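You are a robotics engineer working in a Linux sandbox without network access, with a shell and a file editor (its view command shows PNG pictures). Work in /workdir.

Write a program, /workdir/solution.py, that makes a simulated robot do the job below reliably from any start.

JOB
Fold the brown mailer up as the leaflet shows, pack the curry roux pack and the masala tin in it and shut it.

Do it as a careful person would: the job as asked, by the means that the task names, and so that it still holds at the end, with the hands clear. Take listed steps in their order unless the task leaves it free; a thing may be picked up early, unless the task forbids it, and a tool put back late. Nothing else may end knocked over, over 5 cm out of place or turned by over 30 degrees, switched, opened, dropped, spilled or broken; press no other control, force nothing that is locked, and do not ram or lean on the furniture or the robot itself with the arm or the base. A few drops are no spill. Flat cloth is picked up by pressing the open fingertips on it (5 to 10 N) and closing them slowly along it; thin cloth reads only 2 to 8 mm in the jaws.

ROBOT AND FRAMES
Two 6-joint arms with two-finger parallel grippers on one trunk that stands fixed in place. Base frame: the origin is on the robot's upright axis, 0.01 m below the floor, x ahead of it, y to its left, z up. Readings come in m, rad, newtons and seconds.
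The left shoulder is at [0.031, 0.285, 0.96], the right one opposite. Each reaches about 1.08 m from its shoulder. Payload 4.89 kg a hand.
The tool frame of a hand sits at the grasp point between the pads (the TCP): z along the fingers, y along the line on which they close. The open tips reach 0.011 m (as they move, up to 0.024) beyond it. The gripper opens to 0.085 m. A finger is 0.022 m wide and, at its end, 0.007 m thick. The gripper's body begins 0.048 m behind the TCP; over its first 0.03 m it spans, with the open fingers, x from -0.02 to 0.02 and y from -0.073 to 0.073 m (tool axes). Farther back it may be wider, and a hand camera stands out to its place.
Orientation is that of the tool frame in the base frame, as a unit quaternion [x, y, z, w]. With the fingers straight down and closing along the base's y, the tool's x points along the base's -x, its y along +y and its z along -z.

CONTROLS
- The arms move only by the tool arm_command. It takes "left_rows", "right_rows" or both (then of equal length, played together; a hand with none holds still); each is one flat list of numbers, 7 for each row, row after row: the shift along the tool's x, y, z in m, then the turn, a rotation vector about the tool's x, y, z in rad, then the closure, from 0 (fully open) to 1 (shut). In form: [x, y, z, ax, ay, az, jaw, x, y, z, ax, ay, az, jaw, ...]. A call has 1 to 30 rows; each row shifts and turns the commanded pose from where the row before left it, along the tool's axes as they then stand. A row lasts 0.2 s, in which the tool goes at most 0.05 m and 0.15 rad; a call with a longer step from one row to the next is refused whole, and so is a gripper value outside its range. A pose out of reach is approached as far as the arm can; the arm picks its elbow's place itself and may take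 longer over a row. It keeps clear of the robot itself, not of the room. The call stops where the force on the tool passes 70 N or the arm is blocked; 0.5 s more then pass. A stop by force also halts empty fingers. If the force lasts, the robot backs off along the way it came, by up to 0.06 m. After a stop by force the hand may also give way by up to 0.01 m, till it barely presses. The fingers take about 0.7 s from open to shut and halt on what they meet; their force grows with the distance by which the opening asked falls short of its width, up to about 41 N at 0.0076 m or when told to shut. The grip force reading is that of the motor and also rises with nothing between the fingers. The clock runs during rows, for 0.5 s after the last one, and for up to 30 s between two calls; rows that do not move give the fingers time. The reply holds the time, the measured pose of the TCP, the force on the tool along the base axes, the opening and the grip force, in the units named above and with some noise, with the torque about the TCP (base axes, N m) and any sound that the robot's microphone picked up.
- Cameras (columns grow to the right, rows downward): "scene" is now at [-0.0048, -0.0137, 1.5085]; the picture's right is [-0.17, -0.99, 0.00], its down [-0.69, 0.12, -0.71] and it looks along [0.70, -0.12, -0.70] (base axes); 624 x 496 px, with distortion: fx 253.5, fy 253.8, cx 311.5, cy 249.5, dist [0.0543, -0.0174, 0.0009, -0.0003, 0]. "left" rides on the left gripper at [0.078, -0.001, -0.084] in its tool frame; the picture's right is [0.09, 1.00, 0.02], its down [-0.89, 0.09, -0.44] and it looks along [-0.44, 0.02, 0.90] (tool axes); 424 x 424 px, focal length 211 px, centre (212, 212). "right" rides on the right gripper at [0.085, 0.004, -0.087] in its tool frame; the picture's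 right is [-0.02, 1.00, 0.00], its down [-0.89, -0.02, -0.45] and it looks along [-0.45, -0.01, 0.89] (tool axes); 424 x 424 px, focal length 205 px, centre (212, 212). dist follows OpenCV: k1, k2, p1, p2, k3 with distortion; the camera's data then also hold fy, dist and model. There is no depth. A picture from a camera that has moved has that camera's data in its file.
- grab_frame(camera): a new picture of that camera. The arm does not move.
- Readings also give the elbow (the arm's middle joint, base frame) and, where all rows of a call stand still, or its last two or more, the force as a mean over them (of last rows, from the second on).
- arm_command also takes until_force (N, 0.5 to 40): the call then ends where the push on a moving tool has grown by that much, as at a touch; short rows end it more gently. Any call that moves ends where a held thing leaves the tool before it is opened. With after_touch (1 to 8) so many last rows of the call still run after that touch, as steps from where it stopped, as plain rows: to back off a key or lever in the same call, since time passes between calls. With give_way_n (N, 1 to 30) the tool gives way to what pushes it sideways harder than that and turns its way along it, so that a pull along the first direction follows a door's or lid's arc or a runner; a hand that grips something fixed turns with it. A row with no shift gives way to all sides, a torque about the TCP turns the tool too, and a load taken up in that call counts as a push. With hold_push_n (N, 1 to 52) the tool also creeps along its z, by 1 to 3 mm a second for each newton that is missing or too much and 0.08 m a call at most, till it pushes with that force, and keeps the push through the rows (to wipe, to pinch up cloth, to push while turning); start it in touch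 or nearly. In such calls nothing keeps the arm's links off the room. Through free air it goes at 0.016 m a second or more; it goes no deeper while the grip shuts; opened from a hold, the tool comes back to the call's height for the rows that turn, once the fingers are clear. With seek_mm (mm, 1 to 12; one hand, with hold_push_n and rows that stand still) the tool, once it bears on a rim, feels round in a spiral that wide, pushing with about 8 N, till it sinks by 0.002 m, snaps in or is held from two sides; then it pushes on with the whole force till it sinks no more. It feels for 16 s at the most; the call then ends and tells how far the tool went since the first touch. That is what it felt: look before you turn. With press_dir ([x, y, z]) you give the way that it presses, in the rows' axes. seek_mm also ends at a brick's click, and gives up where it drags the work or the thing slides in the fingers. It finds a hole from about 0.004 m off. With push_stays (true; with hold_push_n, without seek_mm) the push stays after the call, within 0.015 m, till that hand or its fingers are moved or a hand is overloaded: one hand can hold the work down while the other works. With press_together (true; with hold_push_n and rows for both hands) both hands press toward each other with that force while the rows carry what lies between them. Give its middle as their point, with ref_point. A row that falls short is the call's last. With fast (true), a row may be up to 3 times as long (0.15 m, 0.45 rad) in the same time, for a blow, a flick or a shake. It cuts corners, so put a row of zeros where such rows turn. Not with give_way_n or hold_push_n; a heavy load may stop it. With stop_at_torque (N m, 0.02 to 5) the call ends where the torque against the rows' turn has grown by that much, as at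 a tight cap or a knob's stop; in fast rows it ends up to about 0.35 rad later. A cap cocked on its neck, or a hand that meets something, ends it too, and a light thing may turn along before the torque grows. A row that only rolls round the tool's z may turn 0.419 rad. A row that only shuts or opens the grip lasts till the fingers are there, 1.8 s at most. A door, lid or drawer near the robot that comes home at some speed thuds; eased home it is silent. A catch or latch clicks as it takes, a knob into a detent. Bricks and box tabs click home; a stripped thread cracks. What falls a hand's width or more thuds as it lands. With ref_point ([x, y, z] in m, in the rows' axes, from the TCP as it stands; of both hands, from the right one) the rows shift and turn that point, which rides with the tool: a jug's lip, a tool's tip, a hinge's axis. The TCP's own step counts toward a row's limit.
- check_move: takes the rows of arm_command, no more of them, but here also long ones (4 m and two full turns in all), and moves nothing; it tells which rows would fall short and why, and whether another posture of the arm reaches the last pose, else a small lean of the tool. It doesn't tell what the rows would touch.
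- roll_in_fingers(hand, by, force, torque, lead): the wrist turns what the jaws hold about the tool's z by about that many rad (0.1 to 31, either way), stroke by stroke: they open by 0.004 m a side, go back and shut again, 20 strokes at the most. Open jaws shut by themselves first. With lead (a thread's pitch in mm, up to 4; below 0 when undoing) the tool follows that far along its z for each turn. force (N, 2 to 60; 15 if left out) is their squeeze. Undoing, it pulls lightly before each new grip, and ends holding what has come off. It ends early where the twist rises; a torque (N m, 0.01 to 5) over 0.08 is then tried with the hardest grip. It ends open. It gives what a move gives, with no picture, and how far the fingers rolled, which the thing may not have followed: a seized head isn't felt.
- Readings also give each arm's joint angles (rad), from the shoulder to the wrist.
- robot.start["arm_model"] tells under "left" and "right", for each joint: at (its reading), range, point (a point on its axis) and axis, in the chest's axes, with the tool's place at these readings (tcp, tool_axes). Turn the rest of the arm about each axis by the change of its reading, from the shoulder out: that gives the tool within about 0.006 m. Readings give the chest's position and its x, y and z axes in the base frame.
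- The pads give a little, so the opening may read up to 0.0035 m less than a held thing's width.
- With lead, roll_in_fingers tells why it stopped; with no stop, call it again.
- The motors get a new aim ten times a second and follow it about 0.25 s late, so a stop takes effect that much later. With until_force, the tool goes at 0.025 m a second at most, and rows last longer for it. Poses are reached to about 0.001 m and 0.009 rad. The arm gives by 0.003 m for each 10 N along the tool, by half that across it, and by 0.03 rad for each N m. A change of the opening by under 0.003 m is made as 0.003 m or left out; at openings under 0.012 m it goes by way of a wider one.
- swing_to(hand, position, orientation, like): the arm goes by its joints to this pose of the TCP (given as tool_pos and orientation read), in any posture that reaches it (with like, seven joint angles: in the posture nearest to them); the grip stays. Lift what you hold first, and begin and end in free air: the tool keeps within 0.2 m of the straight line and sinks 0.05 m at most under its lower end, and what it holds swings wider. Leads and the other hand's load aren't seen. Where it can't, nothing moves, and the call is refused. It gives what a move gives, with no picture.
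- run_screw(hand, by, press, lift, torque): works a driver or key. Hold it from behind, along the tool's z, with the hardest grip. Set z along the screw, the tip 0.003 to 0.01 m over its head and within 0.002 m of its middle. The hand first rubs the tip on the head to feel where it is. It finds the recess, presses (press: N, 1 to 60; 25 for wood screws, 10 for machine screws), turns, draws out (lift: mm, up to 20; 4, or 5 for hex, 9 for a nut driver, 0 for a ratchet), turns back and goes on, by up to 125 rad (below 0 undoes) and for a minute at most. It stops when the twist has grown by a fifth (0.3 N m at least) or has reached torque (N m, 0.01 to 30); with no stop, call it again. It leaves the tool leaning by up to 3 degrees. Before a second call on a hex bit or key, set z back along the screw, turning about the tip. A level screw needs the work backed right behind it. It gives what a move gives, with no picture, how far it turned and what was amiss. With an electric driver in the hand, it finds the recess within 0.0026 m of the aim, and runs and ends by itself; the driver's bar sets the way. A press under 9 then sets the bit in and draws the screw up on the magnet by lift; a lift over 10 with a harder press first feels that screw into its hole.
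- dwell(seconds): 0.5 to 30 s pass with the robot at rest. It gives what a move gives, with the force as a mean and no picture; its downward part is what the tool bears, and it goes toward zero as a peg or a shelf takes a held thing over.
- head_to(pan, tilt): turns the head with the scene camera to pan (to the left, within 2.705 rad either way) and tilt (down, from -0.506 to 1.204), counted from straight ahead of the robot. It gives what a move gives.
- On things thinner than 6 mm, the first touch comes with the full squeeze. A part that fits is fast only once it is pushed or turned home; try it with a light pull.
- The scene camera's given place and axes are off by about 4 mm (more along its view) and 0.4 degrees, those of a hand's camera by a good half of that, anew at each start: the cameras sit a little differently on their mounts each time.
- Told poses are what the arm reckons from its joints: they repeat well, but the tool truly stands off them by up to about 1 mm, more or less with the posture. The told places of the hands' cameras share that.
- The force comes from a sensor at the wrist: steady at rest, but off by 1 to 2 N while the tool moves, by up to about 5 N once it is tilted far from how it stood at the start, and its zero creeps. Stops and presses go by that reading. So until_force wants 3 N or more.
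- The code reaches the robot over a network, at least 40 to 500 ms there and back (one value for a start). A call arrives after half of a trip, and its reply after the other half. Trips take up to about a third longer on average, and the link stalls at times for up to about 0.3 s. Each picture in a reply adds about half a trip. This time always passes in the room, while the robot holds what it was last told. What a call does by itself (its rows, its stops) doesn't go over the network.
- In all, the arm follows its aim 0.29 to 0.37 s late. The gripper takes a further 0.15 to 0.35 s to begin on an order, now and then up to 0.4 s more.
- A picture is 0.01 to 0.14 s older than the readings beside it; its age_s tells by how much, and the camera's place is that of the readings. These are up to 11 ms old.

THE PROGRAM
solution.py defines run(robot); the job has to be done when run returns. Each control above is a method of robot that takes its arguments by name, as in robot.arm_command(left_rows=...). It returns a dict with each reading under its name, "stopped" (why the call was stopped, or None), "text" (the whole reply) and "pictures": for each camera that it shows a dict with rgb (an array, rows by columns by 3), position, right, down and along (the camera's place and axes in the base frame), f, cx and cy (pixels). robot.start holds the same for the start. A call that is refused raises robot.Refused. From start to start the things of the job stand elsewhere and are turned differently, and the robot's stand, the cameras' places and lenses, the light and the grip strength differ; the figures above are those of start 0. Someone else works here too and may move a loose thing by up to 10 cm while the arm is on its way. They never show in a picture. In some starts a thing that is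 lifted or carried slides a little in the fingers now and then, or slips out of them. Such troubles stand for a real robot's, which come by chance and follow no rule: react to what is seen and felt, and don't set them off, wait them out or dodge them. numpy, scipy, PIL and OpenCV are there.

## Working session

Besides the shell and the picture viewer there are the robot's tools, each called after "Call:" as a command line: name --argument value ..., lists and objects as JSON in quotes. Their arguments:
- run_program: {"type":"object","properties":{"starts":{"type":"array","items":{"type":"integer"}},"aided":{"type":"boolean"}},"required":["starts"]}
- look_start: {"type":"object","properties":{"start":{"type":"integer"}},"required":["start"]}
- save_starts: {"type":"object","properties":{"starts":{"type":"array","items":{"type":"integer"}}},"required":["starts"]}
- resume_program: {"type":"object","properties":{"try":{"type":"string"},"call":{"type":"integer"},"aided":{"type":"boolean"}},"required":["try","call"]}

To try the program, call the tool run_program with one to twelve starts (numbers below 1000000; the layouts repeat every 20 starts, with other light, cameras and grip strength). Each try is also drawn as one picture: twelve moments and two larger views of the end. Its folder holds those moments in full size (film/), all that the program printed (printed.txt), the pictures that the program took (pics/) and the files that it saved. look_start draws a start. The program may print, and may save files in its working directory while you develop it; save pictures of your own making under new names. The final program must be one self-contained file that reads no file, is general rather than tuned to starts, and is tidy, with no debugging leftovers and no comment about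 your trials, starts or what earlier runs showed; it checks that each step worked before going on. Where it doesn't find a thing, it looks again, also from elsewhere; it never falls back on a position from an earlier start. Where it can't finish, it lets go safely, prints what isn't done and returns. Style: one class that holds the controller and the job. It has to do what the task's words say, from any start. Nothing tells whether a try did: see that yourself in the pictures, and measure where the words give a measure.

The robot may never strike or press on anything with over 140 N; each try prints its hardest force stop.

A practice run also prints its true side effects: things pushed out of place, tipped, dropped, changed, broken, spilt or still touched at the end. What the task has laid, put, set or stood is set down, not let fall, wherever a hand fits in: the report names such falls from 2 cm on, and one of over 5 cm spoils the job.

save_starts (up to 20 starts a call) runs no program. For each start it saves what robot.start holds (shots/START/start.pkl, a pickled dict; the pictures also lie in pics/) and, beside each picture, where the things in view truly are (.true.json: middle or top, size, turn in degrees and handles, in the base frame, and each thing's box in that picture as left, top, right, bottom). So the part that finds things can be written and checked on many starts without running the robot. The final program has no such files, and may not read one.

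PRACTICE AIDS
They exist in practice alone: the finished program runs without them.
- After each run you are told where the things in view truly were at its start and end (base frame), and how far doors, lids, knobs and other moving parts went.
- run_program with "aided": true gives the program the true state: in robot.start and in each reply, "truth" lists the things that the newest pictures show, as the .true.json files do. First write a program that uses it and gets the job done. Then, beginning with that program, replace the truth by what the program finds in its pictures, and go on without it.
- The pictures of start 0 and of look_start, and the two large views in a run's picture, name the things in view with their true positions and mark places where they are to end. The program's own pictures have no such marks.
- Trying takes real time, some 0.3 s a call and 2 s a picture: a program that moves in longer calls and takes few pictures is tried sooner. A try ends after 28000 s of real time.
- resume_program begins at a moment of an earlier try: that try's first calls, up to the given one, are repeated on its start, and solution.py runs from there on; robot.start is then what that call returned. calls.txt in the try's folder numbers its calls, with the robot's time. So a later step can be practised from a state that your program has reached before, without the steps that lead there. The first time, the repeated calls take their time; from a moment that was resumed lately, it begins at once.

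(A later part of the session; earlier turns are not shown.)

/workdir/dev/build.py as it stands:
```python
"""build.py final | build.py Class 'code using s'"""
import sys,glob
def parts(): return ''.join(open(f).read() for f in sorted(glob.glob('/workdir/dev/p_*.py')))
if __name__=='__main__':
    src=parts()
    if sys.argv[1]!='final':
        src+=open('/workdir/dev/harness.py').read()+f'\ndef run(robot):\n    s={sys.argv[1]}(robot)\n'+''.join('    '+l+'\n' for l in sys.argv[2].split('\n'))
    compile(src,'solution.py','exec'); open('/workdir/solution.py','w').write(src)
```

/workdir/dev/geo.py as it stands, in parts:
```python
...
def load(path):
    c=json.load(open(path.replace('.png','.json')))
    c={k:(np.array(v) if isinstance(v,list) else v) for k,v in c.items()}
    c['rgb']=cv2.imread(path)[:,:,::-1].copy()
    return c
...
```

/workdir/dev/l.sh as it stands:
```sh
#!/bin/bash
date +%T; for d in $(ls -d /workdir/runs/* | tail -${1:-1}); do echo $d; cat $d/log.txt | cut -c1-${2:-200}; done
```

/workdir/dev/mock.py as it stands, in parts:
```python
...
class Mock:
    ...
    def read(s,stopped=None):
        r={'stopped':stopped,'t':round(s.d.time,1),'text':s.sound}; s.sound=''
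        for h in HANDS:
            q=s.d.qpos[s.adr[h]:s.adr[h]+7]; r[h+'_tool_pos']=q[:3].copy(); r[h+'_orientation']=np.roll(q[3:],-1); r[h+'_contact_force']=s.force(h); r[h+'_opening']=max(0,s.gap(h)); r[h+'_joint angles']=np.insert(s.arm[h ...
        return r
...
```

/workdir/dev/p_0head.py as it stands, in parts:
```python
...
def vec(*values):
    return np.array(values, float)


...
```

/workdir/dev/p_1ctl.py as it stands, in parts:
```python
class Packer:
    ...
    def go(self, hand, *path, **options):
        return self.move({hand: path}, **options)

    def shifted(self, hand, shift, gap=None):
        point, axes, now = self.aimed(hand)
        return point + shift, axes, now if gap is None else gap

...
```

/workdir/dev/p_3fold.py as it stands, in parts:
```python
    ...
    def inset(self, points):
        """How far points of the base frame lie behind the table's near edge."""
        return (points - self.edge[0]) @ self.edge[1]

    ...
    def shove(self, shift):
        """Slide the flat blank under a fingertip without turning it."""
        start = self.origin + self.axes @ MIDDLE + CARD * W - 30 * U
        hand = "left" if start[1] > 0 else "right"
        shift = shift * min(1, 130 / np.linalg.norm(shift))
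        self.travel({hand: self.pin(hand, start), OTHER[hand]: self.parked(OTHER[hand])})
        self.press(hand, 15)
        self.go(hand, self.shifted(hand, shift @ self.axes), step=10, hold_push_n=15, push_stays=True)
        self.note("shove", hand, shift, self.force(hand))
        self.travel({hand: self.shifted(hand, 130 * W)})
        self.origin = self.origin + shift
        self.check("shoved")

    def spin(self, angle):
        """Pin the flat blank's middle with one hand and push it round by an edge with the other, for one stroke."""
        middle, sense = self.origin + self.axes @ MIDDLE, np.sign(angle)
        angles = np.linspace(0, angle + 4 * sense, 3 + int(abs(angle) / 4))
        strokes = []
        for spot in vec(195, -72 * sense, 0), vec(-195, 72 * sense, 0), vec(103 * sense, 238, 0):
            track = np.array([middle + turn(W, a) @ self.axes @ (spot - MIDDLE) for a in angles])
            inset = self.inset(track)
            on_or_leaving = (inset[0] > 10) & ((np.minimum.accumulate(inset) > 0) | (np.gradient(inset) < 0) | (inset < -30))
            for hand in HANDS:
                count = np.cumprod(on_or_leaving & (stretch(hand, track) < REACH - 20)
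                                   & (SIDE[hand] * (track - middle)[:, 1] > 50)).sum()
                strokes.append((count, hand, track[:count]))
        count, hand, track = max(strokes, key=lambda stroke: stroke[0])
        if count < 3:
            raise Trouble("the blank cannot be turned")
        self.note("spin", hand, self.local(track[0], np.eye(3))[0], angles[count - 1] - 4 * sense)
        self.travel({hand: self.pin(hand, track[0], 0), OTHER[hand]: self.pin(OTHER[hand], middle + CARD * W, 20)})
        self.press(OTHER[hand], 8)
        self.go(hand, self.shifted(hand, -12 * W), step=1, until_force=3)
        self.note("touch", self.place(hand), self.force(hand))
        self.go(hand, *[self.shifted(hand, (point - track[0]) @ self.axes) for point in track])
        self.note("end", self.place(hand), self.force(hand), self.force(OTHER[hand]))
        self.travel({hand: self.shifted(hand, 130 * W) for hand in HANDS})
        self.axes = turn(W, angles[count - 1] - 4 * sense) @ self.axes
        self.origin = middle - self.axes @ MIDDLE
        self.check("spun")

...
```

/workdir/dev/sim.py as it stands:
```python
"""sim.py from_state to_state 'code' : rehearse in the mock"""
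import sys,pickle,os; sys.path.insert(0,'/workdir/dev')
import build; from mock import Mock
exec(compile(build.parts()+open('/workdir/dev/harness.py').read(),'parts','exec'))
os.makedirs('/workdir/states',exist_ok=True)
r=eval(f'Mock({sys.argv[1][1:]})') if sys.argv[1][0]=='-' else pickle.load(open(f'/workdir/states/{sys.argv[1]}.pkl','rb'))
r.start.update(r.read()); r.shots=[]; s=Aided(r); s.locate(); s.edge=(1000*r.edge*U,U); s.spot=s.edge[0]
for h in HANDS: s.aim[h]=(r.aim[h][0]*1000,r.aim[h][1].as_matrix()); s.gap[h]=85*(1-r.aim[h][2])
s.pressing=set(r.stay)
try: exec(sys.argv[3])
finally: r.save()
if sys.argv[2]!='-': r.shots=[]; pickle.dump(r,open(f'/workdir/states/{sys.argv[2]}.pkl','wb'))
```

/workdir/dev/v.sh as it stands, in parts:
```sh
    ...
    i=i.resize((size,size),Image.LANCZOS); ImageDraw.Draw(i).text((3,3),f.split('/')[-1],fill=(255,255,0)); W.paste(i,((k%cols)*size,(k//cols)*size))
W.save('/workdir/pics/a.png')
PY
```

```bash
cd /workdir && python3 - <<'E'
src=open('dev/p_3fold.py').read()
src=src.replace('''        for spot in vec(195, -72 * sense, 0), vec(-195, 72 * sense, 0), vec(103 * sense, 238, 0):
''','''        for spot in vec((195, -72, 0), (-195, 72, 0), (103, 238, 0), (-118, 221, 0), (-161, -80, 0)) * (sense, 1, 1):
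''')
open('dev/p_3fold.py','w').write(src)
E
python3 dev/sim.py '-c=(.781,-.068,.735),yaw=97,edge=.63' - 's.raise_front(); s.bring(V,125,4)' | cut -c1-170
python3 dev/build.py Aided 's.setup(); s.raise_front(); s.raise_back(); s.fold_ears("left"); s.fold_ears("right"); s.check("ears",("left","right","scene")); s.roll_side("right"); s.roll_side("left"); s.check("box",("left","right","scene"))'
```

```text
    shove right [-16.3  72.9  -0. ] [-5.6 -0.5 15.7]
[9.8] shoved:  | [-3.6  0.4  1.5] yaw 0 tilt 0 Fl [0. 0. 0.] Fr [0. 0. 0.] gaps 0.0 0.0
        r+pad|Bwall:13 r-pad|Bwall:12 {'arms': 358}
    spin left [195. -72.   0.] 94.48841237187833
    touch [195.  -72.   24.2] [0. 0. 0.]
    end [ 82.  249.4  24. ] [0. 0. 0.] [-2.1 -0.5  8. ]
[23.8] spun:  | [10.4 21.8  1.5] yaw -6 tilt 0 Fl [0. 0. 0.] Fr [0. 0. 0.] gaps 0.0 0.0
        l+pad|table:16 l-pad|rinner:5 l-pad|table:16 r+pad|base:8 r-pad|base:8 {'arms': 205}
    spin left [-161.  -80.    0.] 84.8031058474898
    touch [-161.   -80.    24.1] [0. 0. 0.]
    end [ 116.6 -123.5   24. ] [0. 0. 0.] [1.8 0.9 8.1]
[38.3] spun:  | [-36.7  27.5   1.5] yaw -79 tilt 0 Fl [0. 0. 0.] Fr [0. 0. 0.] gaps 0.0 0.0
        l+pad|table:3 l-pad|table:3 r+pad|base:4 r-pad|base:5 {'arms': 145}
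    spin left [-161.  -80.    0.] 78.79471148239685
    touch [-161.   -80.    24.2] [0. 0. 0.]
    end [  98.9 -134.8   24. ] [0. 0. 0.] [1.8 0.7 8. ]
[51.7] spun:  | [-35.2  22.9   1.6] yaw -72 tilt 0 Fl [0. 0. 0.] Fr [0. 0. 0.] gaps 0.0 0.0
        l+pad|table:16 l-pad|table:16 r+pad|base:4 r-pad|base:5 {'arms': 197}
    spin left [-161.  -80.    0.] 72.03181496730463
    touch [-161.   -80.    24.1] [0. 0. 0.]
    end [  77.6 -145.2   24. ] [0. 0. 0.] [1.8 0.6 7.9]
[65.0] spun:  | [-32.2  16.7   1.5] yaw -63 tilt 0 Fl [0. 0. 0.] Fr [0. 0. 0.] gaps 0.0 0.0
        l+pad|table:3 l-pad|table:3 r+pad|base:4 r-pad|Bwall:2 r-pad|base:4 {'arms': 205}
    shove right [25.  36.4 -0. ] [ 4.9  2.7 16. ]
[73.0] shoved:  | [2.  1.4 1.6] yaw 0 tilt 0 Fl [0. 0. 0.] Fr [0. 0. 0.] gaps 0.0 0.0
        r+pad|base:13 r-pad|base:13 {'arms': 237}
    spin left [-161.  -80.    0.] 63.76108382063387
    touch [-161.   -80.    24.2] [0. 0. 0.]
    end [  50.1 -154.4   24. ] [0. 0. 0.] [ 1.4 -0.1  8. ]
[85.4] spun:  | [-27.9  10.    1.6] yaw -53 tilt 0 Fl [0. 0. 0.] Fr [0. 0. 0.] gaps 0.0 0.0
        l+pad|table:16 l-pad|table:16 r+pad|base:4 r-pad|Bwall:3 r-pad|base:3 {'arms': 237}
    spin left [-195.   72.    0.] 52.76745836523901
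    touch [-195.    72.    24.1] [0. 0. 0.]
    end [-133.6 -105.6   24. ] [0. 0. 0.] [ 1.3 -0.8  8. ]
[97.9] spun:  | [  3.8 -16.9   1.5] yaw -6 tilt 0 Fl [0. 0. 0.] Fr [0. 0. 0.] gaps 0.0 0.0
        l+pad|table:3 l-pad|table:3 r+pad|Bwall:3 r+pad|base:4 r-pad|Bwall:4 r-pad|base:3 {'arms': 170}
    shove right [24.3 14.  -0. ] [ 2.7 -3.9 13.5]
[105.3] shoved:  | [ 1.3 -1.7  1.5] yaw 0 tilt 0 Fl [0. 0. 0.] Fr [0. 0. 0.] gaps 0.0 0.0
        r+pad|base:8 r-pad|base:9 {'arms': 243}
[117.2] front over: F=133 | [-1.7  2.7  1.5] yaw -2 tilt 0 Fl [0. 0. 0.] Fr [-1.1  5.4 30.5] gaps 0.0 0.0
        l+pad|Fwall:6 l-pad|Fwall:18 lFear|base:2 louter|lFear:1 r+pad|base:31 r-pad|base:17 rFear|base:2 router|rFear:1 {'arms': 172}
[120.9] front rest: F=79 | [-1.7  2.3  1.3] yaw -2 tilt 0 Fl [0. 0. 0.] Fr [-0.9  4.6 33.8] gaps 2.7 0.0
        l+pad|Fwall:4 r+pad|base:17 r-pad|base:17 {'arms': 172}
    carried [-0.  -0.2  0. ] 2.637578888248939
[134.4] carried:  | [-3.6  3.6  1.5] yaw 0 tilt 0 Fl [0. 0. 0.] Fr [0. 0. 0.] gaps 2.7 50.0
        r+pad|Fwall:46 r-pad|Fwall:46 {'arms': 231}
```

```bash
cd /workdir && python3 - <<'E'
src=open('dev/p_3fold.py').read()
src=src.replace("(103, 238, 0), (-118, 221, 0), (-161, -80, 0))","(103, 232, 0), (145, 132, 0))")
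src=src.replace('''            on_or_leaving = (inset[0] > 10) & ((np.minimum.accumulate(inset) > 0) | (np.gradient(inset) < 0) | (inset < -30))
''','''            snags = (np.minimum.accumulate(inset) < 10) & (np.gradient(inset) > 0) & (inset > -30)
''').replace("np.cumprod(on_or_leaving &","np.cumprod(~snags &")
open('dev/p_3fold.py','w').write(src)
E
python3 dev/sim.py '-c=(.781,-.068,.735),yaw=97,edge=.63' - 's.bring(-V,55,9)' | cut -c1-170 | grep -E "spun|spin|shoved|Trouble"
python3 dev/build.py Aided 's.setup(); s.raise_front(); s.raise_back(); s.fold_ears("left"); s.fold_ears("right"); s.check("ears",("left","right","scene")); s.roll_side("right"); s.roll_side("left"); s.check("box",("left","right","scene"))'
```

```text
[9.8] shoved:  | [-3.6  0.4  1.5] yaw 0 tilt 0 Fl [0. 0. 0.] Fr [0. 0. 0.] gaps 0.0 0.0
    spin left [195. -72.   0.] 94.48841237187833
[23.8] spun:  | [10.4 21.8  1.5] yaw -6 tilt 0 Fl [0. 0. 0.] Fr [0. 0. 0.] gaps 0.0 0.0
    spin left [195. -72.   0.] 7.583013806194321
[34.2] spun:  | [0.2 2.1 1.5] yaw 0 tilt 0 Fl [0. 0. 0.] Fr [0. 0. 0.] gaps 0.5 0.0
    spin right [103. 232.   0.] 73.31313457547257
[47.3] spun:  | [-19.3  11.5   1.5] yaw -4 tilt 0 Fl [0. 0. 0.] Fr [0. 0. 0.] gaps 0.0 0.0
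```

Call:
run_program --starts '[6]' --aided true

```text
start 6: the program crashed; ended at 243 s after 126 calls; force stops 0; side effects: none; picture: runs/015_start6/film.png
truly, at the start (base frame, m): brown mailer middle [0.781, -0.068, 0.736], turned 97.0 degrees; curry roux pack middle [1.017, 0.334, 0.744], turned -8.0 degrees; brown mailer inside top [0.777, -0.069, 0.738], turned 97.0 degrees; masala tin middle [0.876, -0.341, 0.744], turned 128.0 degrees; brown mailer left lid wing middle [0.63, -0.191, 0.736], turned to 0.0 degrees (shut 90.0, open 0.0); brown mailer left back ear middle [0.713, -0.189, 0.736], turned to 0.0 degrees (shut 90.0, open 0.0); brown mailer left wall top middle [0.799, -0.227, 0.736], turned to -0.0 degrees (shut 90.0, open 0.0); brown mailer left inner wall middle [0.803, -0.261, 0.736], turned to -0.0 degrees (shut 90.0, open 0.0); brown mailer left outer wall middle [0.795, -0.192, 0.736], turned to -0.0 degrees (shut 90.0, open 0.0); brown mailer lid middle [0.618, -0.087, 0.736], turned to -0.0 degrees (shut 90.0, open 0.0); brown mailer back wall middle [0.698, -0.078, 0.736], turned to -0.0 degrees (shut 90.0, open 0.0); brown mailer tuck flap middle [0.541, -0.096, 0.736], turned to -0.0 degrees (shut 90.0, open 0.0); brown mailer left front ear middle [0.875, -0.171, 0.736], turned to -0.0 degrees (shut 90.0, open 0.0); brown mailer front wall middle [0.863, -0.059, 0.736], turned to 0.0 degrees (shut 90.0, open 0.0); brown mailer right lid wing middle [0.606, 0.018, 0.736], turned to 0.0 degrees (shut 90.0, open 0.0); brown mailer right back ear middle [0.687, 0.034, 0.736], turned to 0.0 degrees (shut 90.0, open 0.0)
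truly, at the end (base frame, m): brown mailer middle [0.736, 0.01, 0.736], turned 143.0 degrees; curry roux pack middle [1.017, 0.334, 0.744], turned -8.0 degrees; brown mailer inside top [0.734, 0.007, 0.738], turned 143.0 degrees; masala tin middle [0.876, -0.341, 0.744], turned 128.0 degrees; brown mailer back wall middle [0.686, -0.056, 0.736], turned to 0.0 degrees (shut 90.0, open 0.0); brown mailer right back ear middle [0.597, 0.014, 0.736], turned to 0.0 degrees (shut 90.0, open 0.0); brown mailer right lid wing middle [0.553, -0.057, 0.736], turned to 0.0 degrees (shut 90.0, open 0.0); brown mailer left back ear middle [0.776, -0.123, 0.736], turned to 0.1 degrees (shut 90.0, open 0.0); brown mailer lid middle [0.637, -0.12, 0.736], turned to 0.0 degrees (shut 90.0, open 0.0); brown mailer right inner wall middle [0.582, 0.128, 0.735], turned to -1.4 degrees (shut 90.0, open 0.0); brown mailer right wall top middle [0.609, 0.107, 0.737], turned to -1.2 degrees (shut 90.0, open 0.0); brown mailer left outer wall middle [0.836, -0.065, 0.736], turned to 0.1 degrees (shut 90.0, open 0.0); brown mailer front wall middle [0.786, 0.076, 0.736], turned to 0.0 degrees (shut 90.0, open 0.0); brown mailer right outer wall middle [0.637, 0.086, 0.736], turned to 0.3 degrees (shut 90.0, open 0.0); brown mailer left lid wing middle [0.72, -0.184, 0.736], turned to 0.0 degrees (shut 90.0, open 0.0); brown mailer left wall top middle [0.863, -0.087, 0.736], turned to -0.0 degrees (shut 90.0, open 0.0)
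truly, parts that move: brown mailer left lid wing turns from 90 (shut) to 0 (open) degrees: 0 at the start, 0 to 0.1 on the way, 0 at the end; brown mailer left back ear turns from 90 (shut) to 0 (open) degrees: 0 at the start, 0 to 0.1 on the way, 0.1 at the end; brown mailer left wall top turns from 90 (shut) to 0 (open) degrees: -0 at the start, -0 to -0 on the way, -0 at the end; brown mailer left inner wall turns from 90 (shut) to 0 (open) degrees: -0 at the start, -0 to -0 on the way, -0 at the end; brown mailer left outer wall turns from 90 (shut) to 0 (open) degrees: -0 at the start, -0 to 0.4 on the way, 0.1 at the end; brown mailer lid turns from 90 (shut) to 0 (open) degrees: -0 at the start, -0.1 to -0 on the way, 0 at the end; brown mailer back wall turns from 90 (shut) to 0 (open) degrees: -0 at the start, -0 to 0.1 on the way, 0 at the end; brown mailer tuck flap turns from 90 (shut) to 0 (open) degrees: -0 at the start, -0 to -0 on the way, -0 at the end
Traceback (most recent call last):
  File "solution.py", line 479, in run
    s.setup(); s.raise_front(); s.raise_back(); s.fold_ears("left"); s.fold_ears("right"); s.check("ears",("left","right","scene")); s.roll_side("right"); s.roll_side("left"); s.check("box",("left","right","scene"))
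               ~~~~~~~~~~~~~^^
  File "solution.py", line 314, in raise_front
    self.bring(-V, 55, 9)
    ~~~~~~~~~~^^^^^^^^^^^
  File "solution.py", line 286, in bring
    raise Trouble("the blank would not slide into place")
<run_path>.Trouble: the blank would not slide into place
```

```bash
cd /workdir && dev/l.sh | grep -v astray
```

```text
12:37:54
/workdir/runs/015_start6
    frame [781.  -68.1 735. ] 96.6605619996569
    shove right [-17.   74.2  -0. ] [-3.4  0.8  7.9]
[13.2] 1 shoved:  | [-22.8  -4.3   1. ] yaw -2 tilt 0 Fl [0.  0.1 0. ] Fr [-0.1  1.2  0.5] gaps 0.0 0.0
    spin left [195. -72.   0.] 95.56043003340912
    touch [195.4 -72.1  24. ] [-0.1 -0.2  0.2]
    end [ 79.1 250.7  23.5] [ 0.3 -0.6  0. ] [-0.5  2.7  8.4]
[33.5] 2 spun:  | [-35.8  38.1   1. ] yaw -88 tilt 0 Fl [-0.1  0.1 -0.2] Fr [ 0.5 -0.8  0.5] gaps 0.0 0.0
    spin left [195. -72.   0.] 89.82911625842668
    touch [194.4 -71.1  24.1] [-0.1 -0.1  0.6]
    end [ 99.  243.2  22.4] [-0.  -0.1 -0.2] [-0.   3.2  8.1]
[53.9] 3 spun:  | [-35.6  34.2   1. ] yaw -83 tilt 0 Fl [-0.4 -0.  -0.1] Fr [ 1.4 -0.6  1.2] gaps 0.0 0.0
    spin left [195. -72.   0.] 82.40917995781444
    touch [195.3 -71.2  24.1] [ 0.1 -0.3  0.6]
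    end [124.7 228.3  24. ] [ 0.2 -0.5  0.2] [-1.3  2.1  7.4]
[72.8] 4 spun:  | [-34.4  29.5   1. ] yaw -74 tilt 0 Fl [-0.2 -0.1 -0.1] Fr [1.  0.1 1.6] gaps 0.0 0.0
    spin left [195. -72.   0.] 74.52264090237583
    touch [195.1 -71.6  24.2] [-0.  -0.2  1.3]
    end [148.9 209.2  24.2] [ 0.5 -0.4  0.1] [0.8 1.6 7.8]
[92.1] 5 spun:  | [-30.7  22.8   1. ] yaw -63 tilt 0 Fl [-0.4 -0.3  0. ] Fr [ 1.1 -0.   1.4] gaps 0.0 0.0
    spin left [195. -72.   0.] 63.0093265918312
    touch [195.3 -71.1  23.8] [-0.2 -0.4  0.6]
    end [179.  176.3  24.5] [-0.  -0.5  0.4] [1.8 1.6 8.8]
[108.9] 6 spun: RT=-2 RI=-2 | [-26.3  15.3   1. ] yaw -51 tilt 0 Fl [-0.2 -0.2 -0.2] Fr [ 0.9 -0.5  0.8] gaps 0.0 0.0
    spin left [195. -72.   0.] 51.00890679765771
    touch [194.3 -72.3  23.9] [ 0.  -0.5  0.6]
    end [202.9 135.4  23.8] [-0.1 -0.5  0.3] [1.7 1.  7.4]
[126.0] 7 spun:  | [-30.8  14.3   1. ] yaw -50 tilt 0 Fl [-0.3  0.2  0.2] Fr [ 1.  -0.6  1. ] gaps 0.0 0.0
    spin left [195. -72.   0.] 50.86276184189151
    touch [195.5 -71.5  23.9] [-0.2 -0.3  0.6]
    end [203.8 135.6  23.5] [ 0.  -0.6  0.1] [2.  1.2 7.8]
[142.8] 8 spun:  | [-30.9  13.7   1. ] yaw -51 tilt 0 Fl [-0.5 -0.1  0.1] Fr [1.1 0.2 1.2] gaps 0.0 0.0
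    spin left [195. -72.   0.] 50.75578168407152
    touch [195.7 -72.2  23.9] [-0.2 -0.3  0.4]
    end [203.3 134.6  24.1] [-0.4 -0.5  0.3] [2.5 2.2 8.9]
[159.7] 9 spun:  | [-30.6  14.2   1. ] yaw -51 tilt 0 Fl [-0.6  0.3  0. ] Fr [ 1.6 -0.1  0.9] gaps 0.0 0.0
    spin left [195. -72.   0.] 50.610659386839934
    touch [195.4 -71.6  23.9] [-0.2 -0.7  0.9]
    end [204.4 134.2  24. ] [-0.3 -0.7  0.4] [2.1 1.3 8.3]
[177.8] 10 spun:  | [-30.8  14.4   1. ] yaw -50 tilt 0 Fl [-0.5  0.2  0. ] Fr [1.3 0.5 1.4] gaps 0.0 0.0
    spin left [195. -72.   0.] 50.49524363838597
    touch [195.1 -71.8  24.1] [-0.1 -0.7  0.7]
    end [204.  134.1  23.8] [-0.1 -0.6  0.3] [2.3 1.7 8.1]
[194.6] 11 spun:  | [-30.8  13.7   1. ] yaw -50 tilt 0 Fl [-0.7 -0.4  0.3] Fr [ 1.2 -0.1  1.7] gaps 0.0 0.0
    spin left [195. -72.   0.] 50.38541845742296
    touch [195.2 -71.7  24. ] [ 0.  -0.2  0.7]
    end [204.1 133.1  23.7] [-0.1 -0.7  0.7] [1.9 1.3 8.4]
[210.6] 12 spun:  | [-30.6  14.    1. ] yaw -50 tilt 0 Fl [-0.3 -0.3  0.1] Fr [1.1 0.2 1.9] gaps 0.0 0.0
    spin left [195. -72.   0.] 47.96190015224184
    touch [195.2 -71.8  23.5] [-0.4 -0.4  0.9]
    end [208.1 124.9  23.4] [-0.1 -0.7  0.4] [1.8 0.4 7.4]
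[226.4] 13 spun:  | [-29.3  12.9   1. ] yaw -48 tilt 0 Fl [-0.7  0.   0.3] Fr [ 1.7 -0.4  1.4] gaps 0.0 0.0
    spin left [195. -72.   0.] 47.87171897871699
    touch [195.6 -71.8  22.6] [-0.3 -0.3  0.8]
    end [207.7 124.3  22.8] [ 0.1 -0.5  0.5] [1.3 0.3 8.5]
[242.3] 14 spun:  | [-29.4  13.3   1. ] yaw -47 tilt 0 Fl [-0.2 -0.2  0.1] Fr [ 0.3 -0.4  1.2] gaps 0.0 0.0
```

```bash
cd /workdir && python3 - <<'E'
src=open('dev/p_3fold.py').read()
src=src.replace("self.go(hand, *[self.shifted(hand, (point - track[0]) @ self.axes) for point in track])","self.go(hand, *[self.shifted(hand, (point - track[0]) @ self.axes - self.LOW * W) for point in track], **self.OPT)")
open('dev/p_3fold.py','w').write(src)
E
python3 dev/build.py Aided 's.setup()
for k,(s.LOW,s.OPT) in enumerate(((0,dict(step=4)),(0,dict(step=4)),(2,dict(step=4)),(2,dict(step=4)),(0,dict(step=8,hold_push_n=6)),(0,dict(step=8,hold_push_n=6)))):
    s.note(s.LOW,s.OPT); s.spin((30,-30)[k%2]); s.locate()'
```

```text
(no output)
```

Call:
run_program --starts '[6]' --aided true

```text
start 6: the program ran to its end; ended at 131 s after 63 calls; force stops 0; side effects: none; picture: runs/016_start6/film.png
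truly, at the start (base frame, m): brown mailer middle [0.781, -0.068, 0.736], turned 97.0 degrees; curry roux pack middle [1.017, 0.334, 0.744], turned -8.0 degrees; brown mailer inside top [0.777, -0.069, 0.738], turned 97.0 degrees; masala tin middle [0.876, -0.341, 0.744], turned 128.0 degrees; brown mailer left lid wing middle [0.63, -0.191, 0.736], turned to 0.0 degrees (shut 90.0, open 0.0); brown mailer left back ear middle [0.713, -0.189, 0.736], turned to 0.0 degrees (shut 90.0, open 0.0); brown mailer left wall top middle [0.799, -0.227, 0.736], turned to -0.0 degrees (shut 90.0, open 0.0); brown mailer left inner wall middle [0.803, -0.261, 0.736], turned to -0.0 degrees (shut 90.0, open 0.0); brown mailer left outer wall middle [0.795, -0.192, 0.736], turned to -0.0 degrees (shut 90.0, open 0.0); brown mailer lid middle [0.618, -0.087, 0.736], turned to -0.0 degrees (shut 90.0, open 0.0); brown mailer back wall middle [0.698, -0.078, 0.736], turned to -0.0 degrees (shut 90.0, open 0.0); brown mailer tuck flap middle [0.541, -0.096, 0.736], turned to -0.0 degrees (shut 90.0, open 0.0); brown mailer left front ear middle [0.875, -0.171, 0.736], turned to -0.0 degrees (shut 90.0, open 0.0); brown mailer front wall middle [0.863, -0.059, 0.736], turned to 0.0 degrees (shut 90.0, open 0.0); brown mailer right lid wing middle [0.606, 0.018, 0.736], turned to 0.0 degrees (shut 90.0, open 0.0); brown mailer right back ear middle [0.687, 0.034, 0.736], turned to 0.0 degrees (shut 90.0, open 0.0)
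truly, at the end (base frame, m): brown mailer middle [0.736, -0.075, 0.736], turned 101.0 degrees; curry roux pack middle [1.017, 0.334, 0.744], turned -8.0 degrees; brown mailer inside top [0.732, -0.076, 0.738], turned 101.0 degrees; masala tin middle [0.876, -0.341, 0.744], turned 128.0 degrees; brown mailer left inner wall middle [0.774, -0.265, 0.736], turned to 0.0 degrees (shut 90.0, open 0.0); brown mailer back wall middle [0.655, -0.092, 0.736], turned to 0.0 degrees (shut 90.0, open 0.0); brown mailer left wall top middle [0.768, -0.232, 0.736], turned to -0.0 degrees (shut 90.0, open 0.0); brown mailer left front ear middle [0.838, -0.17, 0.736], turned to 0.0 degrees (shut 90.0, open 0.0); brown mailer left outer wall middle [0.761, -0.198, 0.736], turned to 0.0 degrees (shut 90.0, open 0.0); brown mailer front wall middle [0.817, -0.059, 0.736], turned to 0.0 degrees (shut 90.0, open 0.0); brown mailer right back ear middle [0.634, 0.019, 0.736], turned to 0.0 degrees (shut 90.0, open 0.0); brown mailer right outer wall middle [0.712, 0.047, 0.736], turned to 0.0 degrees (shut 90.0, open 0.0); brown mailer left back ear middle [0.678, -0.202, 0.736], turned to 0.0 degrees (shut 90.0, open 0.0); brown mailer lid middle [0.575, -0.108, 0.736], turned to -0.3 degrees (shut 90.0, open 0.0); brown mailer right front ear middle [0.794, 0.051, 0.736], turned to 0.0 degrees (shut 90.0, open 0.0); brown mailer right wall top middle [0.705, 0.081, 0.736], turned to -0.0 degrees (shut 90.0, open 0.0)
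truly, parts that move: brown mailer left lid wing turns from 90 (shut) to 0 (open) degrees: 0 at the start, 0 to 0.1 on the way, 0.1 at the end; brown mailer left back ear turns from 90 (shut) to 0 (open) degrees: 0 at the start, 0 to 0 on the way, 0 at the end; brown mailer left wall top turns from 90 (shut) to 0 (open) degrees: -0 at the start, -0 to -0 on the way, -0 at the end; brown mailer left inner wall turns from 90 (shut) to 0 (open) degrees: -0 at the start, -0 to -0 on the way, 0 at the end; brown mailer left outer wall turns from 90 (shut) to 0 (open) degrees: -0 at the start, -0 to -0 on the way, 0 at the end; brown mailer lid turns from 90 (shut) to 0 (open) degrees: -0 at the start, -0.9 to -0 on the way, -0.3 at the end; brown mailer back wall turns from 90 (shut) to 0 (open) degrees: -0 at the start, -0 to 0.2 on the way, 0 at the end; brown mailer tuck flap turns from 90 (shut) to 0 (open) degrees: -0 at the start, -0.5 to -0 on the way, -0.5 at the end
```

```bash
cd /workdir && dev/l.sh | grep -v astray
```

```text
12:42:27
/workdir/runs/016_start6
    frame [781.  -68.1 735. ] 96.6605619996569
    0 {'step': 4}
    spin left [195. -72.   0.] 30.0
    touch [195.3 -71.8  24.2] [-0.2 -0.4  0.5]
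    end [225.4  54.1  27. ] [ 0.3 -3.6  6.1] [-0.1  2.9  7.1]
[23.2] 1 spun:  | [-10.2   6.8   1. ] yaw -20 tilt 0 Fl [ 0.1 -0.5 -0.4] Fr [1.2 0.7 0.3] gaps 0.0 0.0
    0 {'step': 4}
    spin right [-195.  -72.    0.] -30.0
    touch [-194.7  -71.8   23.8] [0.5 0.6 0.3]
    end [-223.9   54.5   27. ] [ 0.3 -2.6  6.8] [1.2 1.9 8.4]
[46.5] 2 spun:  | [14.5  5.8  1. ] yaw 25 tilt 0 Fl [-0.3  0.3  0. ] Fr [-0.2  0.7  1. ] gaps 0.0 0.0
    2 {'step': 4}
    spin left [195. -72.   0.] 30.0
    touch [194.5 -71.5  24.2] [ 0.1 -0.2  0.5]
    end [223.5  55.3  23.9] [ 0.9 -4.2  4.9] [-0.3  2.7  7.8]
[69.8] 3 spun:  | [ 3.1 10.2  1. ] yaw -3 tilt 0 Fl [-0.1 -0.1 -0.2] Fr [0.9 1.  1.5] gaps 0.0 0.0
    2 {'step': 4}
    spin right [-103.  232.    0.] -30.0
    touch [-102.5  232.5   23.8] [0.8 0.8 1.6]
    end [ 22.3 256.3  22.2] [-2.5  1.   0.9] [1.8 0.2 7.8]
[92.0] 4 spun:  | [4.8 2.8 1. ] yaw 1 tilt 0 Fl [-0.1  0.4  0.1] Fr [0.2 0.8 0.5] gaps 0.0 0.0
    0 {'step': 8, 'hold_push_n': 6}
    spin left [195. -72.   0.] 30.0
    touch [194.8 -71.   24.1] [ 0.1 -0.5  0.5]
    end [224.3  53.8  24. ] [ 1.1 -5.2  6.8] [-0.6  2.3  6.4]
[111.1] 5 spun:  | [ 2.1 11.3  1. ] yaw -3 tilt 0 Fl [-0.3 -0.2  0.5] Fr [ 0.4  0.8 -0.3] gaps 0.0 0.0
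    0 {'step': 8, 'hold_push_n': 6}
    spin right [-195.  -72.    0.] -30.0
    touch [-194.4  -72.2   23.9] [0.3 0.8 1.2]
    end [-223.8   54.7   23.9] [ 0.2 -3.3  6.3] [1.4 1.6 7.9]
[130.1] 6 spun:  | [-0.3 11.2  1. ] yaw 4 tilt 0 Fl [-0.5  0.4  0.1] Fr [-0.   0.5  0.6] gaps 0.0 0.0
```

```bash
cd /workdir
python3 - <<'E'
src=open('dev/p_3fold.py').read()
src=src.replace("- self.LOW * W) for point in track], **self.OPT)","- 2.5 * W) for point in track], step=6)")
src=src.replace("self.shifted(hand, shift @ self.axes), step=10,","self.shifted(hand, 1.15 * shift @ self.axes), step=14,")
open('dev/p_3fold.py','w').write(src)
E
python3 dev/build.py Aided 's.setup(); s.raise_front(); s.raise_back(); s.fold_ears("left"); s.fold_ears("right"); s.check("ears",("left","right","scene")); s.roll_side("right"); s.roll_side("left"); s.check("box",("left","right","scene"))'
```

```text
(no output)
```

Call:
run_program --starts '[6]' --aided true

```text
start 6: the program ran to its end; ended at 462 s after 243 calls; force stops 0; side effects: none; picture: runs/017_start6/film.png
truly, at the start (base frame, m): brown mailer middle [0.781, -0.068, 0.736], turned 97.0 degrees; curry roux pack middle [1.017, 0.334, 0.744], turned -8.0 degrees; brown mailer inside top [0.777, -0.069, 0.738], turned 97.0 degrees; masala tin middle [0.876, -0.341, 0.744], turned 128.0 degrees; brown mailer left lid wing middle [0.63, -0.191, 0.736], turned to 0.0 degrees (shut 90.0, open 0.0); brown mailer left back ear middle [0.713, -0.189, 0.736], turned to 0.0 degrees (shut 90.0, open 0.0); brown mailer left wall top middle [0.799, -0.227, 0.736], turned to -0.0 degrees (shut 90.0, open 0.0); brown mailer left inner wall middle [0.803, -0.261, 0.736], turned to -0.0 degrees (shut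 90.0, open 0.0); brown mailer left outer wall middle [0.795, -0.192, 0.736], turned to -0.0 degrees (shut 90.0, open 0.0); brown mailer lid middle [0.618, -0.087, 0.736], turned to -0.0 degrees (shut 90.0, open 0.0); brown mailer back wall middle [0.698, -0.078, 0.736], turned to -0.0 degrees (shut 90.0, open 0.0); brown mailer tuck flap middle [0.541, -0.096, 0.736], turned to -0.0 degrees (shut 90.0, open 0.0); brown mailer left front ear middle [0.875, -0.171, 0.736], turned to -0.0 degrees (shut 90.0, open 0.0); brown mailer front wall middle [0.863, -0.059, 0.736], turned to 0.0 degrees (shut 90.0, open 0.0); brown mailer right lid wing middle [0.606, 0.018, 0.736], turned to 0.0 degrees (shut 90.0, open 0.0); brown mailer right back ear middle [0.687, 0.034, 0.736], turned to 0.0 degrees (shut 90.0, open 0.0)
truly, at the end (base frame, m): brown mailer middle [0.757, 0.001, 0.736], turned 90.0 degrees; curry roux pack middle [1.017, 0.334, 0.744], turned -8.0 degrees; brown mailer inside top [0.753, 0.001, 0.738], turned 90.0 degrees; masala tin middle [0.876, -0.341, 0.744], turned 128.0 degrees; brown mailer right inner wall middle [0.756, 0.106, 0.806], turned to 64.1 degrees (shut 90.0, open 0.0); brown mailer right wall top middle [0.756, 0.134, 0.789], turned to 38.2 degrees (shut 90.0, open 0.0); brown mailer left inner wall middle [0.757, -0.105, 0.806], turned to 64.5 degrees (shut 90.0, open 0.0); brown mailer right front ear middle [0.791, 0.091, 0.77], turned to 90.0 degrees (shut 90.0, open 0.0); brown mailer right back ear middle [0.714, 0.092, 0.773], turned to 85.8 degrees (shut 90.0, open 0.0); brown mailer left front ear middle [0.792, -0.089, 0.77], turned to 90.0 degrees (shut 90.0, open 0.0); brown mailer right outer wall middle [0.756, 0.114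, 0.761], turned to 51.0 degrees (shut 90.0, open 0.0); brown mailer right lid wing middle [0.661, 0.105, 0.84], turned to -0.7 degrees (shut 90.0, open 0.0); brown mailer front wall middle [0.814, 0.001, 0.767], turned to 79.6 degrees (shut 90.0, open 0.0); brown mailer left wall top middle [0.757, -0.133, 0.789], turned to 37.3 degrees (shut 90.0, open 0.0); brown mailer left outer wall middle [0.757, -0.113, 0.761], turned to 50.6 degrees (shut 90.0, open 0.0); brown mailer left back ear middle [0.715, -0.091, 0.773], turned to 85.5 degrees (shut 90.0, open 0.0)
truly, parts that move: brown mailer left lid wing turns from 90 (shut) to 0 (open) degrees: 0 at the start, -0.5 to 0.1 on the way, -0.5 at the end; brown mailer left back ear turns from 90 (shut) to 0 (open) degrees: 0 at the start, -3.1 to 159.3 on the way, 85.5 at the end; brown mailer left wall top turns from 90 (shut) to 0 (open) degrees: -0 at the start, -0 to 68.8 on the way, 37.3 at the end; brown mailer left inner wall turns from 90 (shut) to 0 (open) degrees: -0 at the start, -0 to 120.6 on the way, 64.5 at the end; brown mailer left outer wall turns from 90 (shut) to 0 (open) degrees: -0 at the start, -0.1 to 90.5 on the way, 50.6 at the end; brown mailer lid turns from 90 (shut) to 0 (open) degrees: -0 at the start, -0 to 12.9 on the way, 0.3 at the end; brown mailer back wall turns from 90 (shut) to 0 (open) degrees: -0 at the start, -0 to 136.8 on the way, 67.1 at the end; brown mailer tuck flap turns from 90 (shut) to 0 (open) degrees: -0 at the start, -0 to 4.1 on the way, 1.4 at the end
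```

```bash
cd /workdir && dev/l.sh | grep -v astray
```

```text
12:56:25
/workdir/runs/017_start6
    frame [781.  -68.1 735. ] 96.6605619996569
    shove right [-17.   74.2  -0. ] [-3.4  1.2  8.5]
[13.0] 1 shoved:  | [-23.8  -4.2   1. ] yaw -2 tilt 0 Fl [-0.1  0.3  0. ] Fr [0.1 1.5 0.7] gaps 0.0 0.0
    spin left [195. -72.   0.] 95.37540595837915
    touch [194.  -71.8  24. ] [-0.1 -0.4  0.7]
    end [ 79.7 250.6  20.5] [ 1.3 -0.8 -0.1] [ 0.1 -0.   7.8]
[43.7] 2 spun:  | [12.1 23.2  1. ] yaw -6 tilt 0 Fl [-0.2 -0.7 -0.2] Fr [ 0.7 -0.3  1. ] gaps 0.0 0.0
    shove right [ 5.9 47.4 -0. ] [2.  1.1 4.5]
[56.6] 3 shoved:  | [-2.5 12.6  1. ] yaw -3 tilt 0 Fl [0.5 0.4 0.1] Fr [1.3 0.3 0.5] gaps 0.0 0.0
    spin left [195. -72.   0.] 11.484045720467995
    touch [194.8 -71.9  15.5] [-0.2 -0.1  0.2]
    end [217.5 -16.   12.7] [-0.5 -1.   0.2] [1.4 1.  7.7]
[73.6] 4 spun: RO=-2 | [0.5 3.4 1. ] yaw -1 tilt 0 Fl [-0.5 -0.1  0. ] Fr [ 1.5 -1.1  0.9] gaps 0.0 0.0
    spin right [103. 232.   0.] 70.34999981792203
    touch [102.7 233.   23.7] [ 1.  -0.   0.8]
    end [-156.8  192.    23.8] [4.7 3.9 7.6] [ 0.6 -1.4  7.6]
[101.1] 5 spun: RO=0 | [-31.9  22.2   1. ] yaw -8 tilt 0 Fl [ 0.7 -0.5  0.2] Fr [ 0.8 -0.9  0.2] gaps 0.0 0.0
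    spin left [-195.   72.    0.] 15.799215445136838
    touch [-194.3   71.4   24.1] [-0.5  0.7  0.8]
    end [-194.3    5.7   23.8] [-1.2  5.1  5.9] [ 0.9 -1.6  7.3]
[118.5] 6 spun:  | [-3.8 -5.9  1. ] yaw -3 tilt 0 Fl [0.1 0.3 0.1] Fr [ 0.6 -1.5  1.4] gaps 0.0 0.0
    shove left [-20.5  -9.1  -0. ] [-2.3  4.3 11.4]
[129.7] 7 shoved:  | [-1.4  3.6  1. ] yaw 0 tilt 0 Fl [ 0.2 -0.1  0. ] Fr [-0.9 -0.6  0.9] gaps 0.0 0.0
[159.6] 8 front over: F=134 | [-0.5  2.1  1. ] yaw -1 tilt 0 Fl [ 0.5 -1.7  2.6] Fr [ 0.4 -2.7 29. ] gaps 0.0 0.0
[165.8] 9 front rest: F=79 | [-0.5  2.1  1. ] yaw -1 tilt 0 Fl [0.6 0.6 0.2] Fr [ 0.5 -2.9 29.4] gaps 0.0 0.0
    carried [0.2 0.6 1.2] 2.9
[185.8] 10 carried:  | [-1.5  0.3  1. ] yaw 0 tilt 0 Fl [0.3 0.3 0.3] Fr [0.  0.1 0.6] gaps 0.0 50.4
[202.6] 11 back up: B=82 lid=10 tuck=4 | [ 0.  -0.1  1. ] yaw 0 tilt 0 Fl [-0.8  1.2  1. ] Fr [-1.9  8.9 30. ] gaps 0.0 0.0
[232.7] 12 back over: B=137 lbe=-3 lid=12 tuck=3 | [ 0.  -0.1  1. ] yaw 0 tilt 0 Fl [-0.2  0.9  2. ] Fr [ 1.5  8.  28.6] gaps 0.0 0.0
[237.1] 13 back rest: B=79 lbe=-1 rbe=-1 lid=1 tuck=2 | [ 0.  -0.1  1. ] yaw 0 tilt 0 Fl [-0.2 -0.5  0.5] Fr [ 1.4  7.6 28.5] gaps 0.0 0.0
[257.7] 14 ear 60: B=85 rbe=62 | [-0.   0.3  1. ] yaw 0 tilt 0 Fl [0.7 1.8 0.1] Fr [-0.7  6.1 29.3] gaps 0.0 0.0
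[273.5] 15 ear over: B=69 rbe=158 | [ 0.  -0.7  1. ] yaw 0 tilt 0 Fl [-0.7  0.2  1.4] Fr [-0.7  5.7 29.3] gaps 0.0 0.0
[277.7] 16 ear rest: rbe=95 | [ 0.  -0.7  1. ] yaw 0 tilt 0 Fl [-1.1  0.9  0.4] Fr [-0.2  6.8 31. ] gaps 0.0 0.0
[286.6] 17 ear 60: F=84 rfe=62 | [ 0.  -0.7  1. ] yaw 0 tilt 0 Fl [ 0.6  0.2 -0.3] Fr [-1.2  6.5 29.7] gaps 0.0 0.0
[302.3] 18 ear over: F=69 rfe=160 | [ 0.  -0.7  1. ] yaw 0 tilt 0 Fl [-0.2  1.4  1. ] Fr [-0.7  5.7 29.4] gaps 0.0 0.0
[307.5] 19 ear rest: rfe=95 | [ 0.  -0.7  1. ] yaw 0 tilt 0 Fl [-0.7  1.2  0.2] Fr [-0.2  5.8 29.7] gaps 0.0 0.0
[325.2] 20 ear 60: B=85 lbe=60 | [ 0.  -0.1  1. ] yaw 0 tilt 0 Fl [ 0.9  7.2 29.7] Fr [-0.6  2.1  1. ] gaps 0.0 0.0
[340.1] 21 ear over: B=68 lbe=159 | [ 0.  -0.1  1. ] yaw 0 tilt 0 Fl [ 0.8  6.6 29.7] Fr [ 0.5 -0.2  1.9] gaps 0.0 0.0
[344.3] 22 ear rest: lbe=95 | [ 0.  -0.1  1. ] yaw 0 tilt 0 Fl [ 1.1  7.1 29.6] Fr [0.9 1.4 1.8] gaps 0.0 0.0
[353.1] 23 ear 60: F=85 lfe=61 | [ 0.  -0.1  1. ] yaw 0 tilt 0 Fl [ 1.   7.2 29.4] Fr [-0.4 -0.1  1.1] gaps 0.0 0.0
[368.0] 24 ear over: F=70 lfe=158 | [ 0.  -1.1  1. ] yaw 0 tilt 0 Fl [ 0.6  6.5 29.5] Fr [-0.2  1.6  2.5] gaps 0.0 0.0
[372.2] 25 ear rest: lfe=94 | [ 0.  -1.1  1. ] yaw 0 tilt 0 Fl [ 1.3  6.8 29.8] Fr [1.1 1.7 1.9] gaps 0.0 0.0
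[372.2] 26 ears:  | [ 0.  -1.1  1. ] yaw 0 tilt 0 Fl [ 1.3  6.8 29.8] Fr [1.1 1.7 1.9] gaps 0.0 0.0
[381.6] 27 gripped: F=90 | [ 1.  -0.3  1. ] yaw 0 tilt 0 Fl [-0.4  0.3  1.7] Fr [-0.3  0.7  2. ] gaps 2.9 0.0
[386.0] 28 tipped:  | [ 1.   3.7 20. ] yaw 0 tilt 21 Fl [-0.3 -0.   0.4] Fr [-0.5  1.   1.5] gaps 2.9 0.0
[388.8] 29 propped: B=69 LO=12 LT=7 LI=6 | [ 1.  -0.3  1. ] yaw 0 tilt 0 Fl [ 0.6  2.9 10.2] Fr [-0.7  1.7  2. ] gaps 2.9 0.0
[392.6] 30 lifted: LO=79 | [ 1.  -1.3  1. ] yaw 0 tilt 0 Fl [-0.   1.9 10. ] Fr [-0.1 -0.3  1.9] gaps 3.2 0.0
[398.3] 31 turned: LO=37 LT=1 LI=1 | [ 1.  -1.3  1. ] yaw 0 tilt 0 Fl [ 0.4  1.8 10.1] Fr [-0.4  0.7  0.6] gaps 3.2 65.9
[402.5] 32 outer up: LO=87 LT=5 LI=5 | [ 1.  -1.3  1. ] yaw 0 tilt 0 Fl [0.6 1.5 9.7] Fr [-1.2  1.2  0.8] gaps 2.9 65.9
[406.1] 33 inner level: LO=90 LT=69 LI=22 | [ 1.  -1.3  1. ] yaw 0 tilt 0 Fl [1.  1.4 9.9] Fr [-1.4  0.1  2.7] gaps 2.9 66.2
[409.5] 34 inner down: lbe=89 LO=88 LI=84 | [ 1.  -1.3  1. ] yaw 0 tilt 0 Fl [0.8 1.5 9.8] Fr [1.3 0.2 3.1] gaps 2.9 36.4
[413.2] 35 pinched: B=68 lfe=90 lbe=90 LO=90 LT=59 LI=121 | [ 0.  -1.3  1. ] yaw 0 tilt 0 Fl [-0.2  1.   9.6] Fr [-1.8 -0.7  2.1] gaps 3.2 9.4
[417.9] 36 side done: F=80 lbe=86 LO=51 LT=38 LI=65 | [ 1.  -1.3  1. ] yaw 0 tilt 0 Fl [-0.2  0.5 -0.1] Fr [-0.3  0.2  0.7] gaps 44.6 29.9
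[424.3] 37 gripped: F=89 lid=0 | [-0.8  0.6  2. ] yaw 0 tilt 1 Fl [-0.6  1.   1.1] Fr [-0.6  1.1  1. ] gaps 0.0 2.9
[428.7] 38 tipped:  | [ 0.2  5.6 21. ] yaw 0 tilt 22 Fl [-0.4  0.8  0.2] Fr [-0.2  0.9  1.7] gaps 0.0 2.9
[431.5] 39 propped: RO=12 RT=7 RI=6 | [-0.8  0.6  1. ] yaw 1 tilt 0 Fl [ 0.   0.7 -0.5] Fr [-1.   1.3  8.1] gaps 0.0 2.9
[435.4] 40 lifted: RO=79 | [-0.8 -0.4  1. ] yaw 0 tilt 0 Fl [0.2 1.  0.2] Fr [-0.4  1.   7.6] gaps 0.0 2.9
[441.1] 41 turned: RO=37 RT=1 RI=1 | [-0.8 -0.4  1. ] yaw 0 tilt 0 Fl [-0.4 -0.7  0.2] Fr [-1.   1.   8.1] gaps 65.9 2.9
[445.3] 42 outer up: RO=87 RT=5 RI=5 | [-0.8 -0.4  1. ] yaw 1 tilt 0 Fl [ 0.9 -0.1 -0.2] Fr [-1.9  1.   7.7] gaps 65.9 2.9
[448.9] 43 inner level: RO=90 RT=69 RI=20 | [-0.8 -0.4  1. ] yaw 1 tilt 0 Fl [ 1.1 -0.8  2.8] Fr [-2.2  1.   7.7] gaps 66.2 2.9
[452.3] 44 inner down: rfe=94 RO=88 RI=80 | [-0.8 -0.4  1. ] yaw 0 tilt 0 Fl [-1.8 -0.7  1.9] Fr [-2.   0.7  7.7] gaps 36.4 2.9
[456.0] 45 pinched: rfe=90 RO=90 RT=60 RI=120 | [-0.8 -0.4  1. ] yaw 0 tilt 0 Fl [2.7 0.4 2.1] Fr [-1.3  0.5  7.4] gaps 9.4 2.9
[460.4] 46 side done: F=80 rbe=86 RO=51 RT=38 RI=64 | [ 0.2 -0.4  1. ] yaw 0 tilt 0 Fl [-0.3  0.   0. ] Fr [0.  0.8 1. ] gaps 29.9 44.6
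[460.4] 47 box:  | [ 0.2 -0.4  1. ] yaw 0 tilt 0 Fl [-0.3  0.   0. ] Fr [0.  0.8 1. ] gaps 29.9 44.6
```

```bash
cd /workdir && grep -E " (37[0-9]|38[0-9]|39[0-9]|40[0-9]|41[0-9])\.[0-9] s" runs/017_start6/calls.txt | tr '\n' ';'; cat > dev/c.py <<'E'
"""c.py run cols size n[:cam] ... -> pics/a.png from chk pickles"""
import sys,glob,pickle,cv2,numpy as np
run=sorted(glob.glob(f'/workdir/runs/{sys.argv[1] if sys.argv[1]!="-" else ""}*'))[-1]; cols,size=int(sys.argv[2]),int(sys.argv[3]); ims=[]
for a in sys.argv[4:]:
    n,*c=a.split(':'); d=pickle.load(open(f'{run}/chk_{int(n):03d}.pkl','rb'))
    for k,p in d['pics'].items():
        if not c or k[0] in c[0]:
            im=cv2.resize(p['rgb'][:,:,::-1],(size,size),interpolation=cv2.INTER_CUBIC).copy(); cv2.putText(im,d['tag']+' '+k,(3,14),0,.45,(0,255,255)); ims.append(im)
ims+=[0*ims[0]]*(-len(ims)%cols); cv2.imwrite('/workdir/pics/a.png',np.vstack([np.hstack(ims[k:k+cols]) for k in range(0,len(ims),cols)]))
E
python3 dev/c.py 017 3 440 26:lr 33:l 34:l 35
```

```text
163 371.0 s arm_command;164 372.2 s arm_command;165 372.3 s grab_frame;166 372.5 s grab_frame;167 372.7 s grab_frame;168 372.9 s grab_frame;169 373.1 s grab_frame;170 374.8 s arm_command;171 379.4 s arm_command;172 381.6 s arm_command;173 381.7 s grab_frame;174 381.9 s grab_frame;175 384.2 s arm_command;176 386.0 s arm_command;177 386.1 s grab_frame;178 386.3 s grab_frame;179 388.8 s arm_command;180 388.9 s grab_frame;181 389.1 s grab_frame;182 392.6 s arm_command;183 392.8 s grab_frame;184 393.0 s grab_frame;185 395.2 s arm_command;186 398.3 s arm_command;187 398.4 s grab_frame;188 398.6 s grab_frame;189 402.5 s arm_command;190 402.6 s grab_frame;191 402.8 s grab_frame;192 406.1 s arm_command;193 406.2 s grab_frame;194 406.4 s grab_frame;195 409.5 s arm_command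;196 409.6 s grab_frame;197 409.9 s grab_frame;198 411.5 s arm_command;199 413.2 s arm_command;200 413.4 s grab_frame;201 413.6 s grab_frame;202 415.6 s arm_command;203 417.9 s arm_command;204 418.0 s grab_frame;205 418.2 s grab_frame;
```

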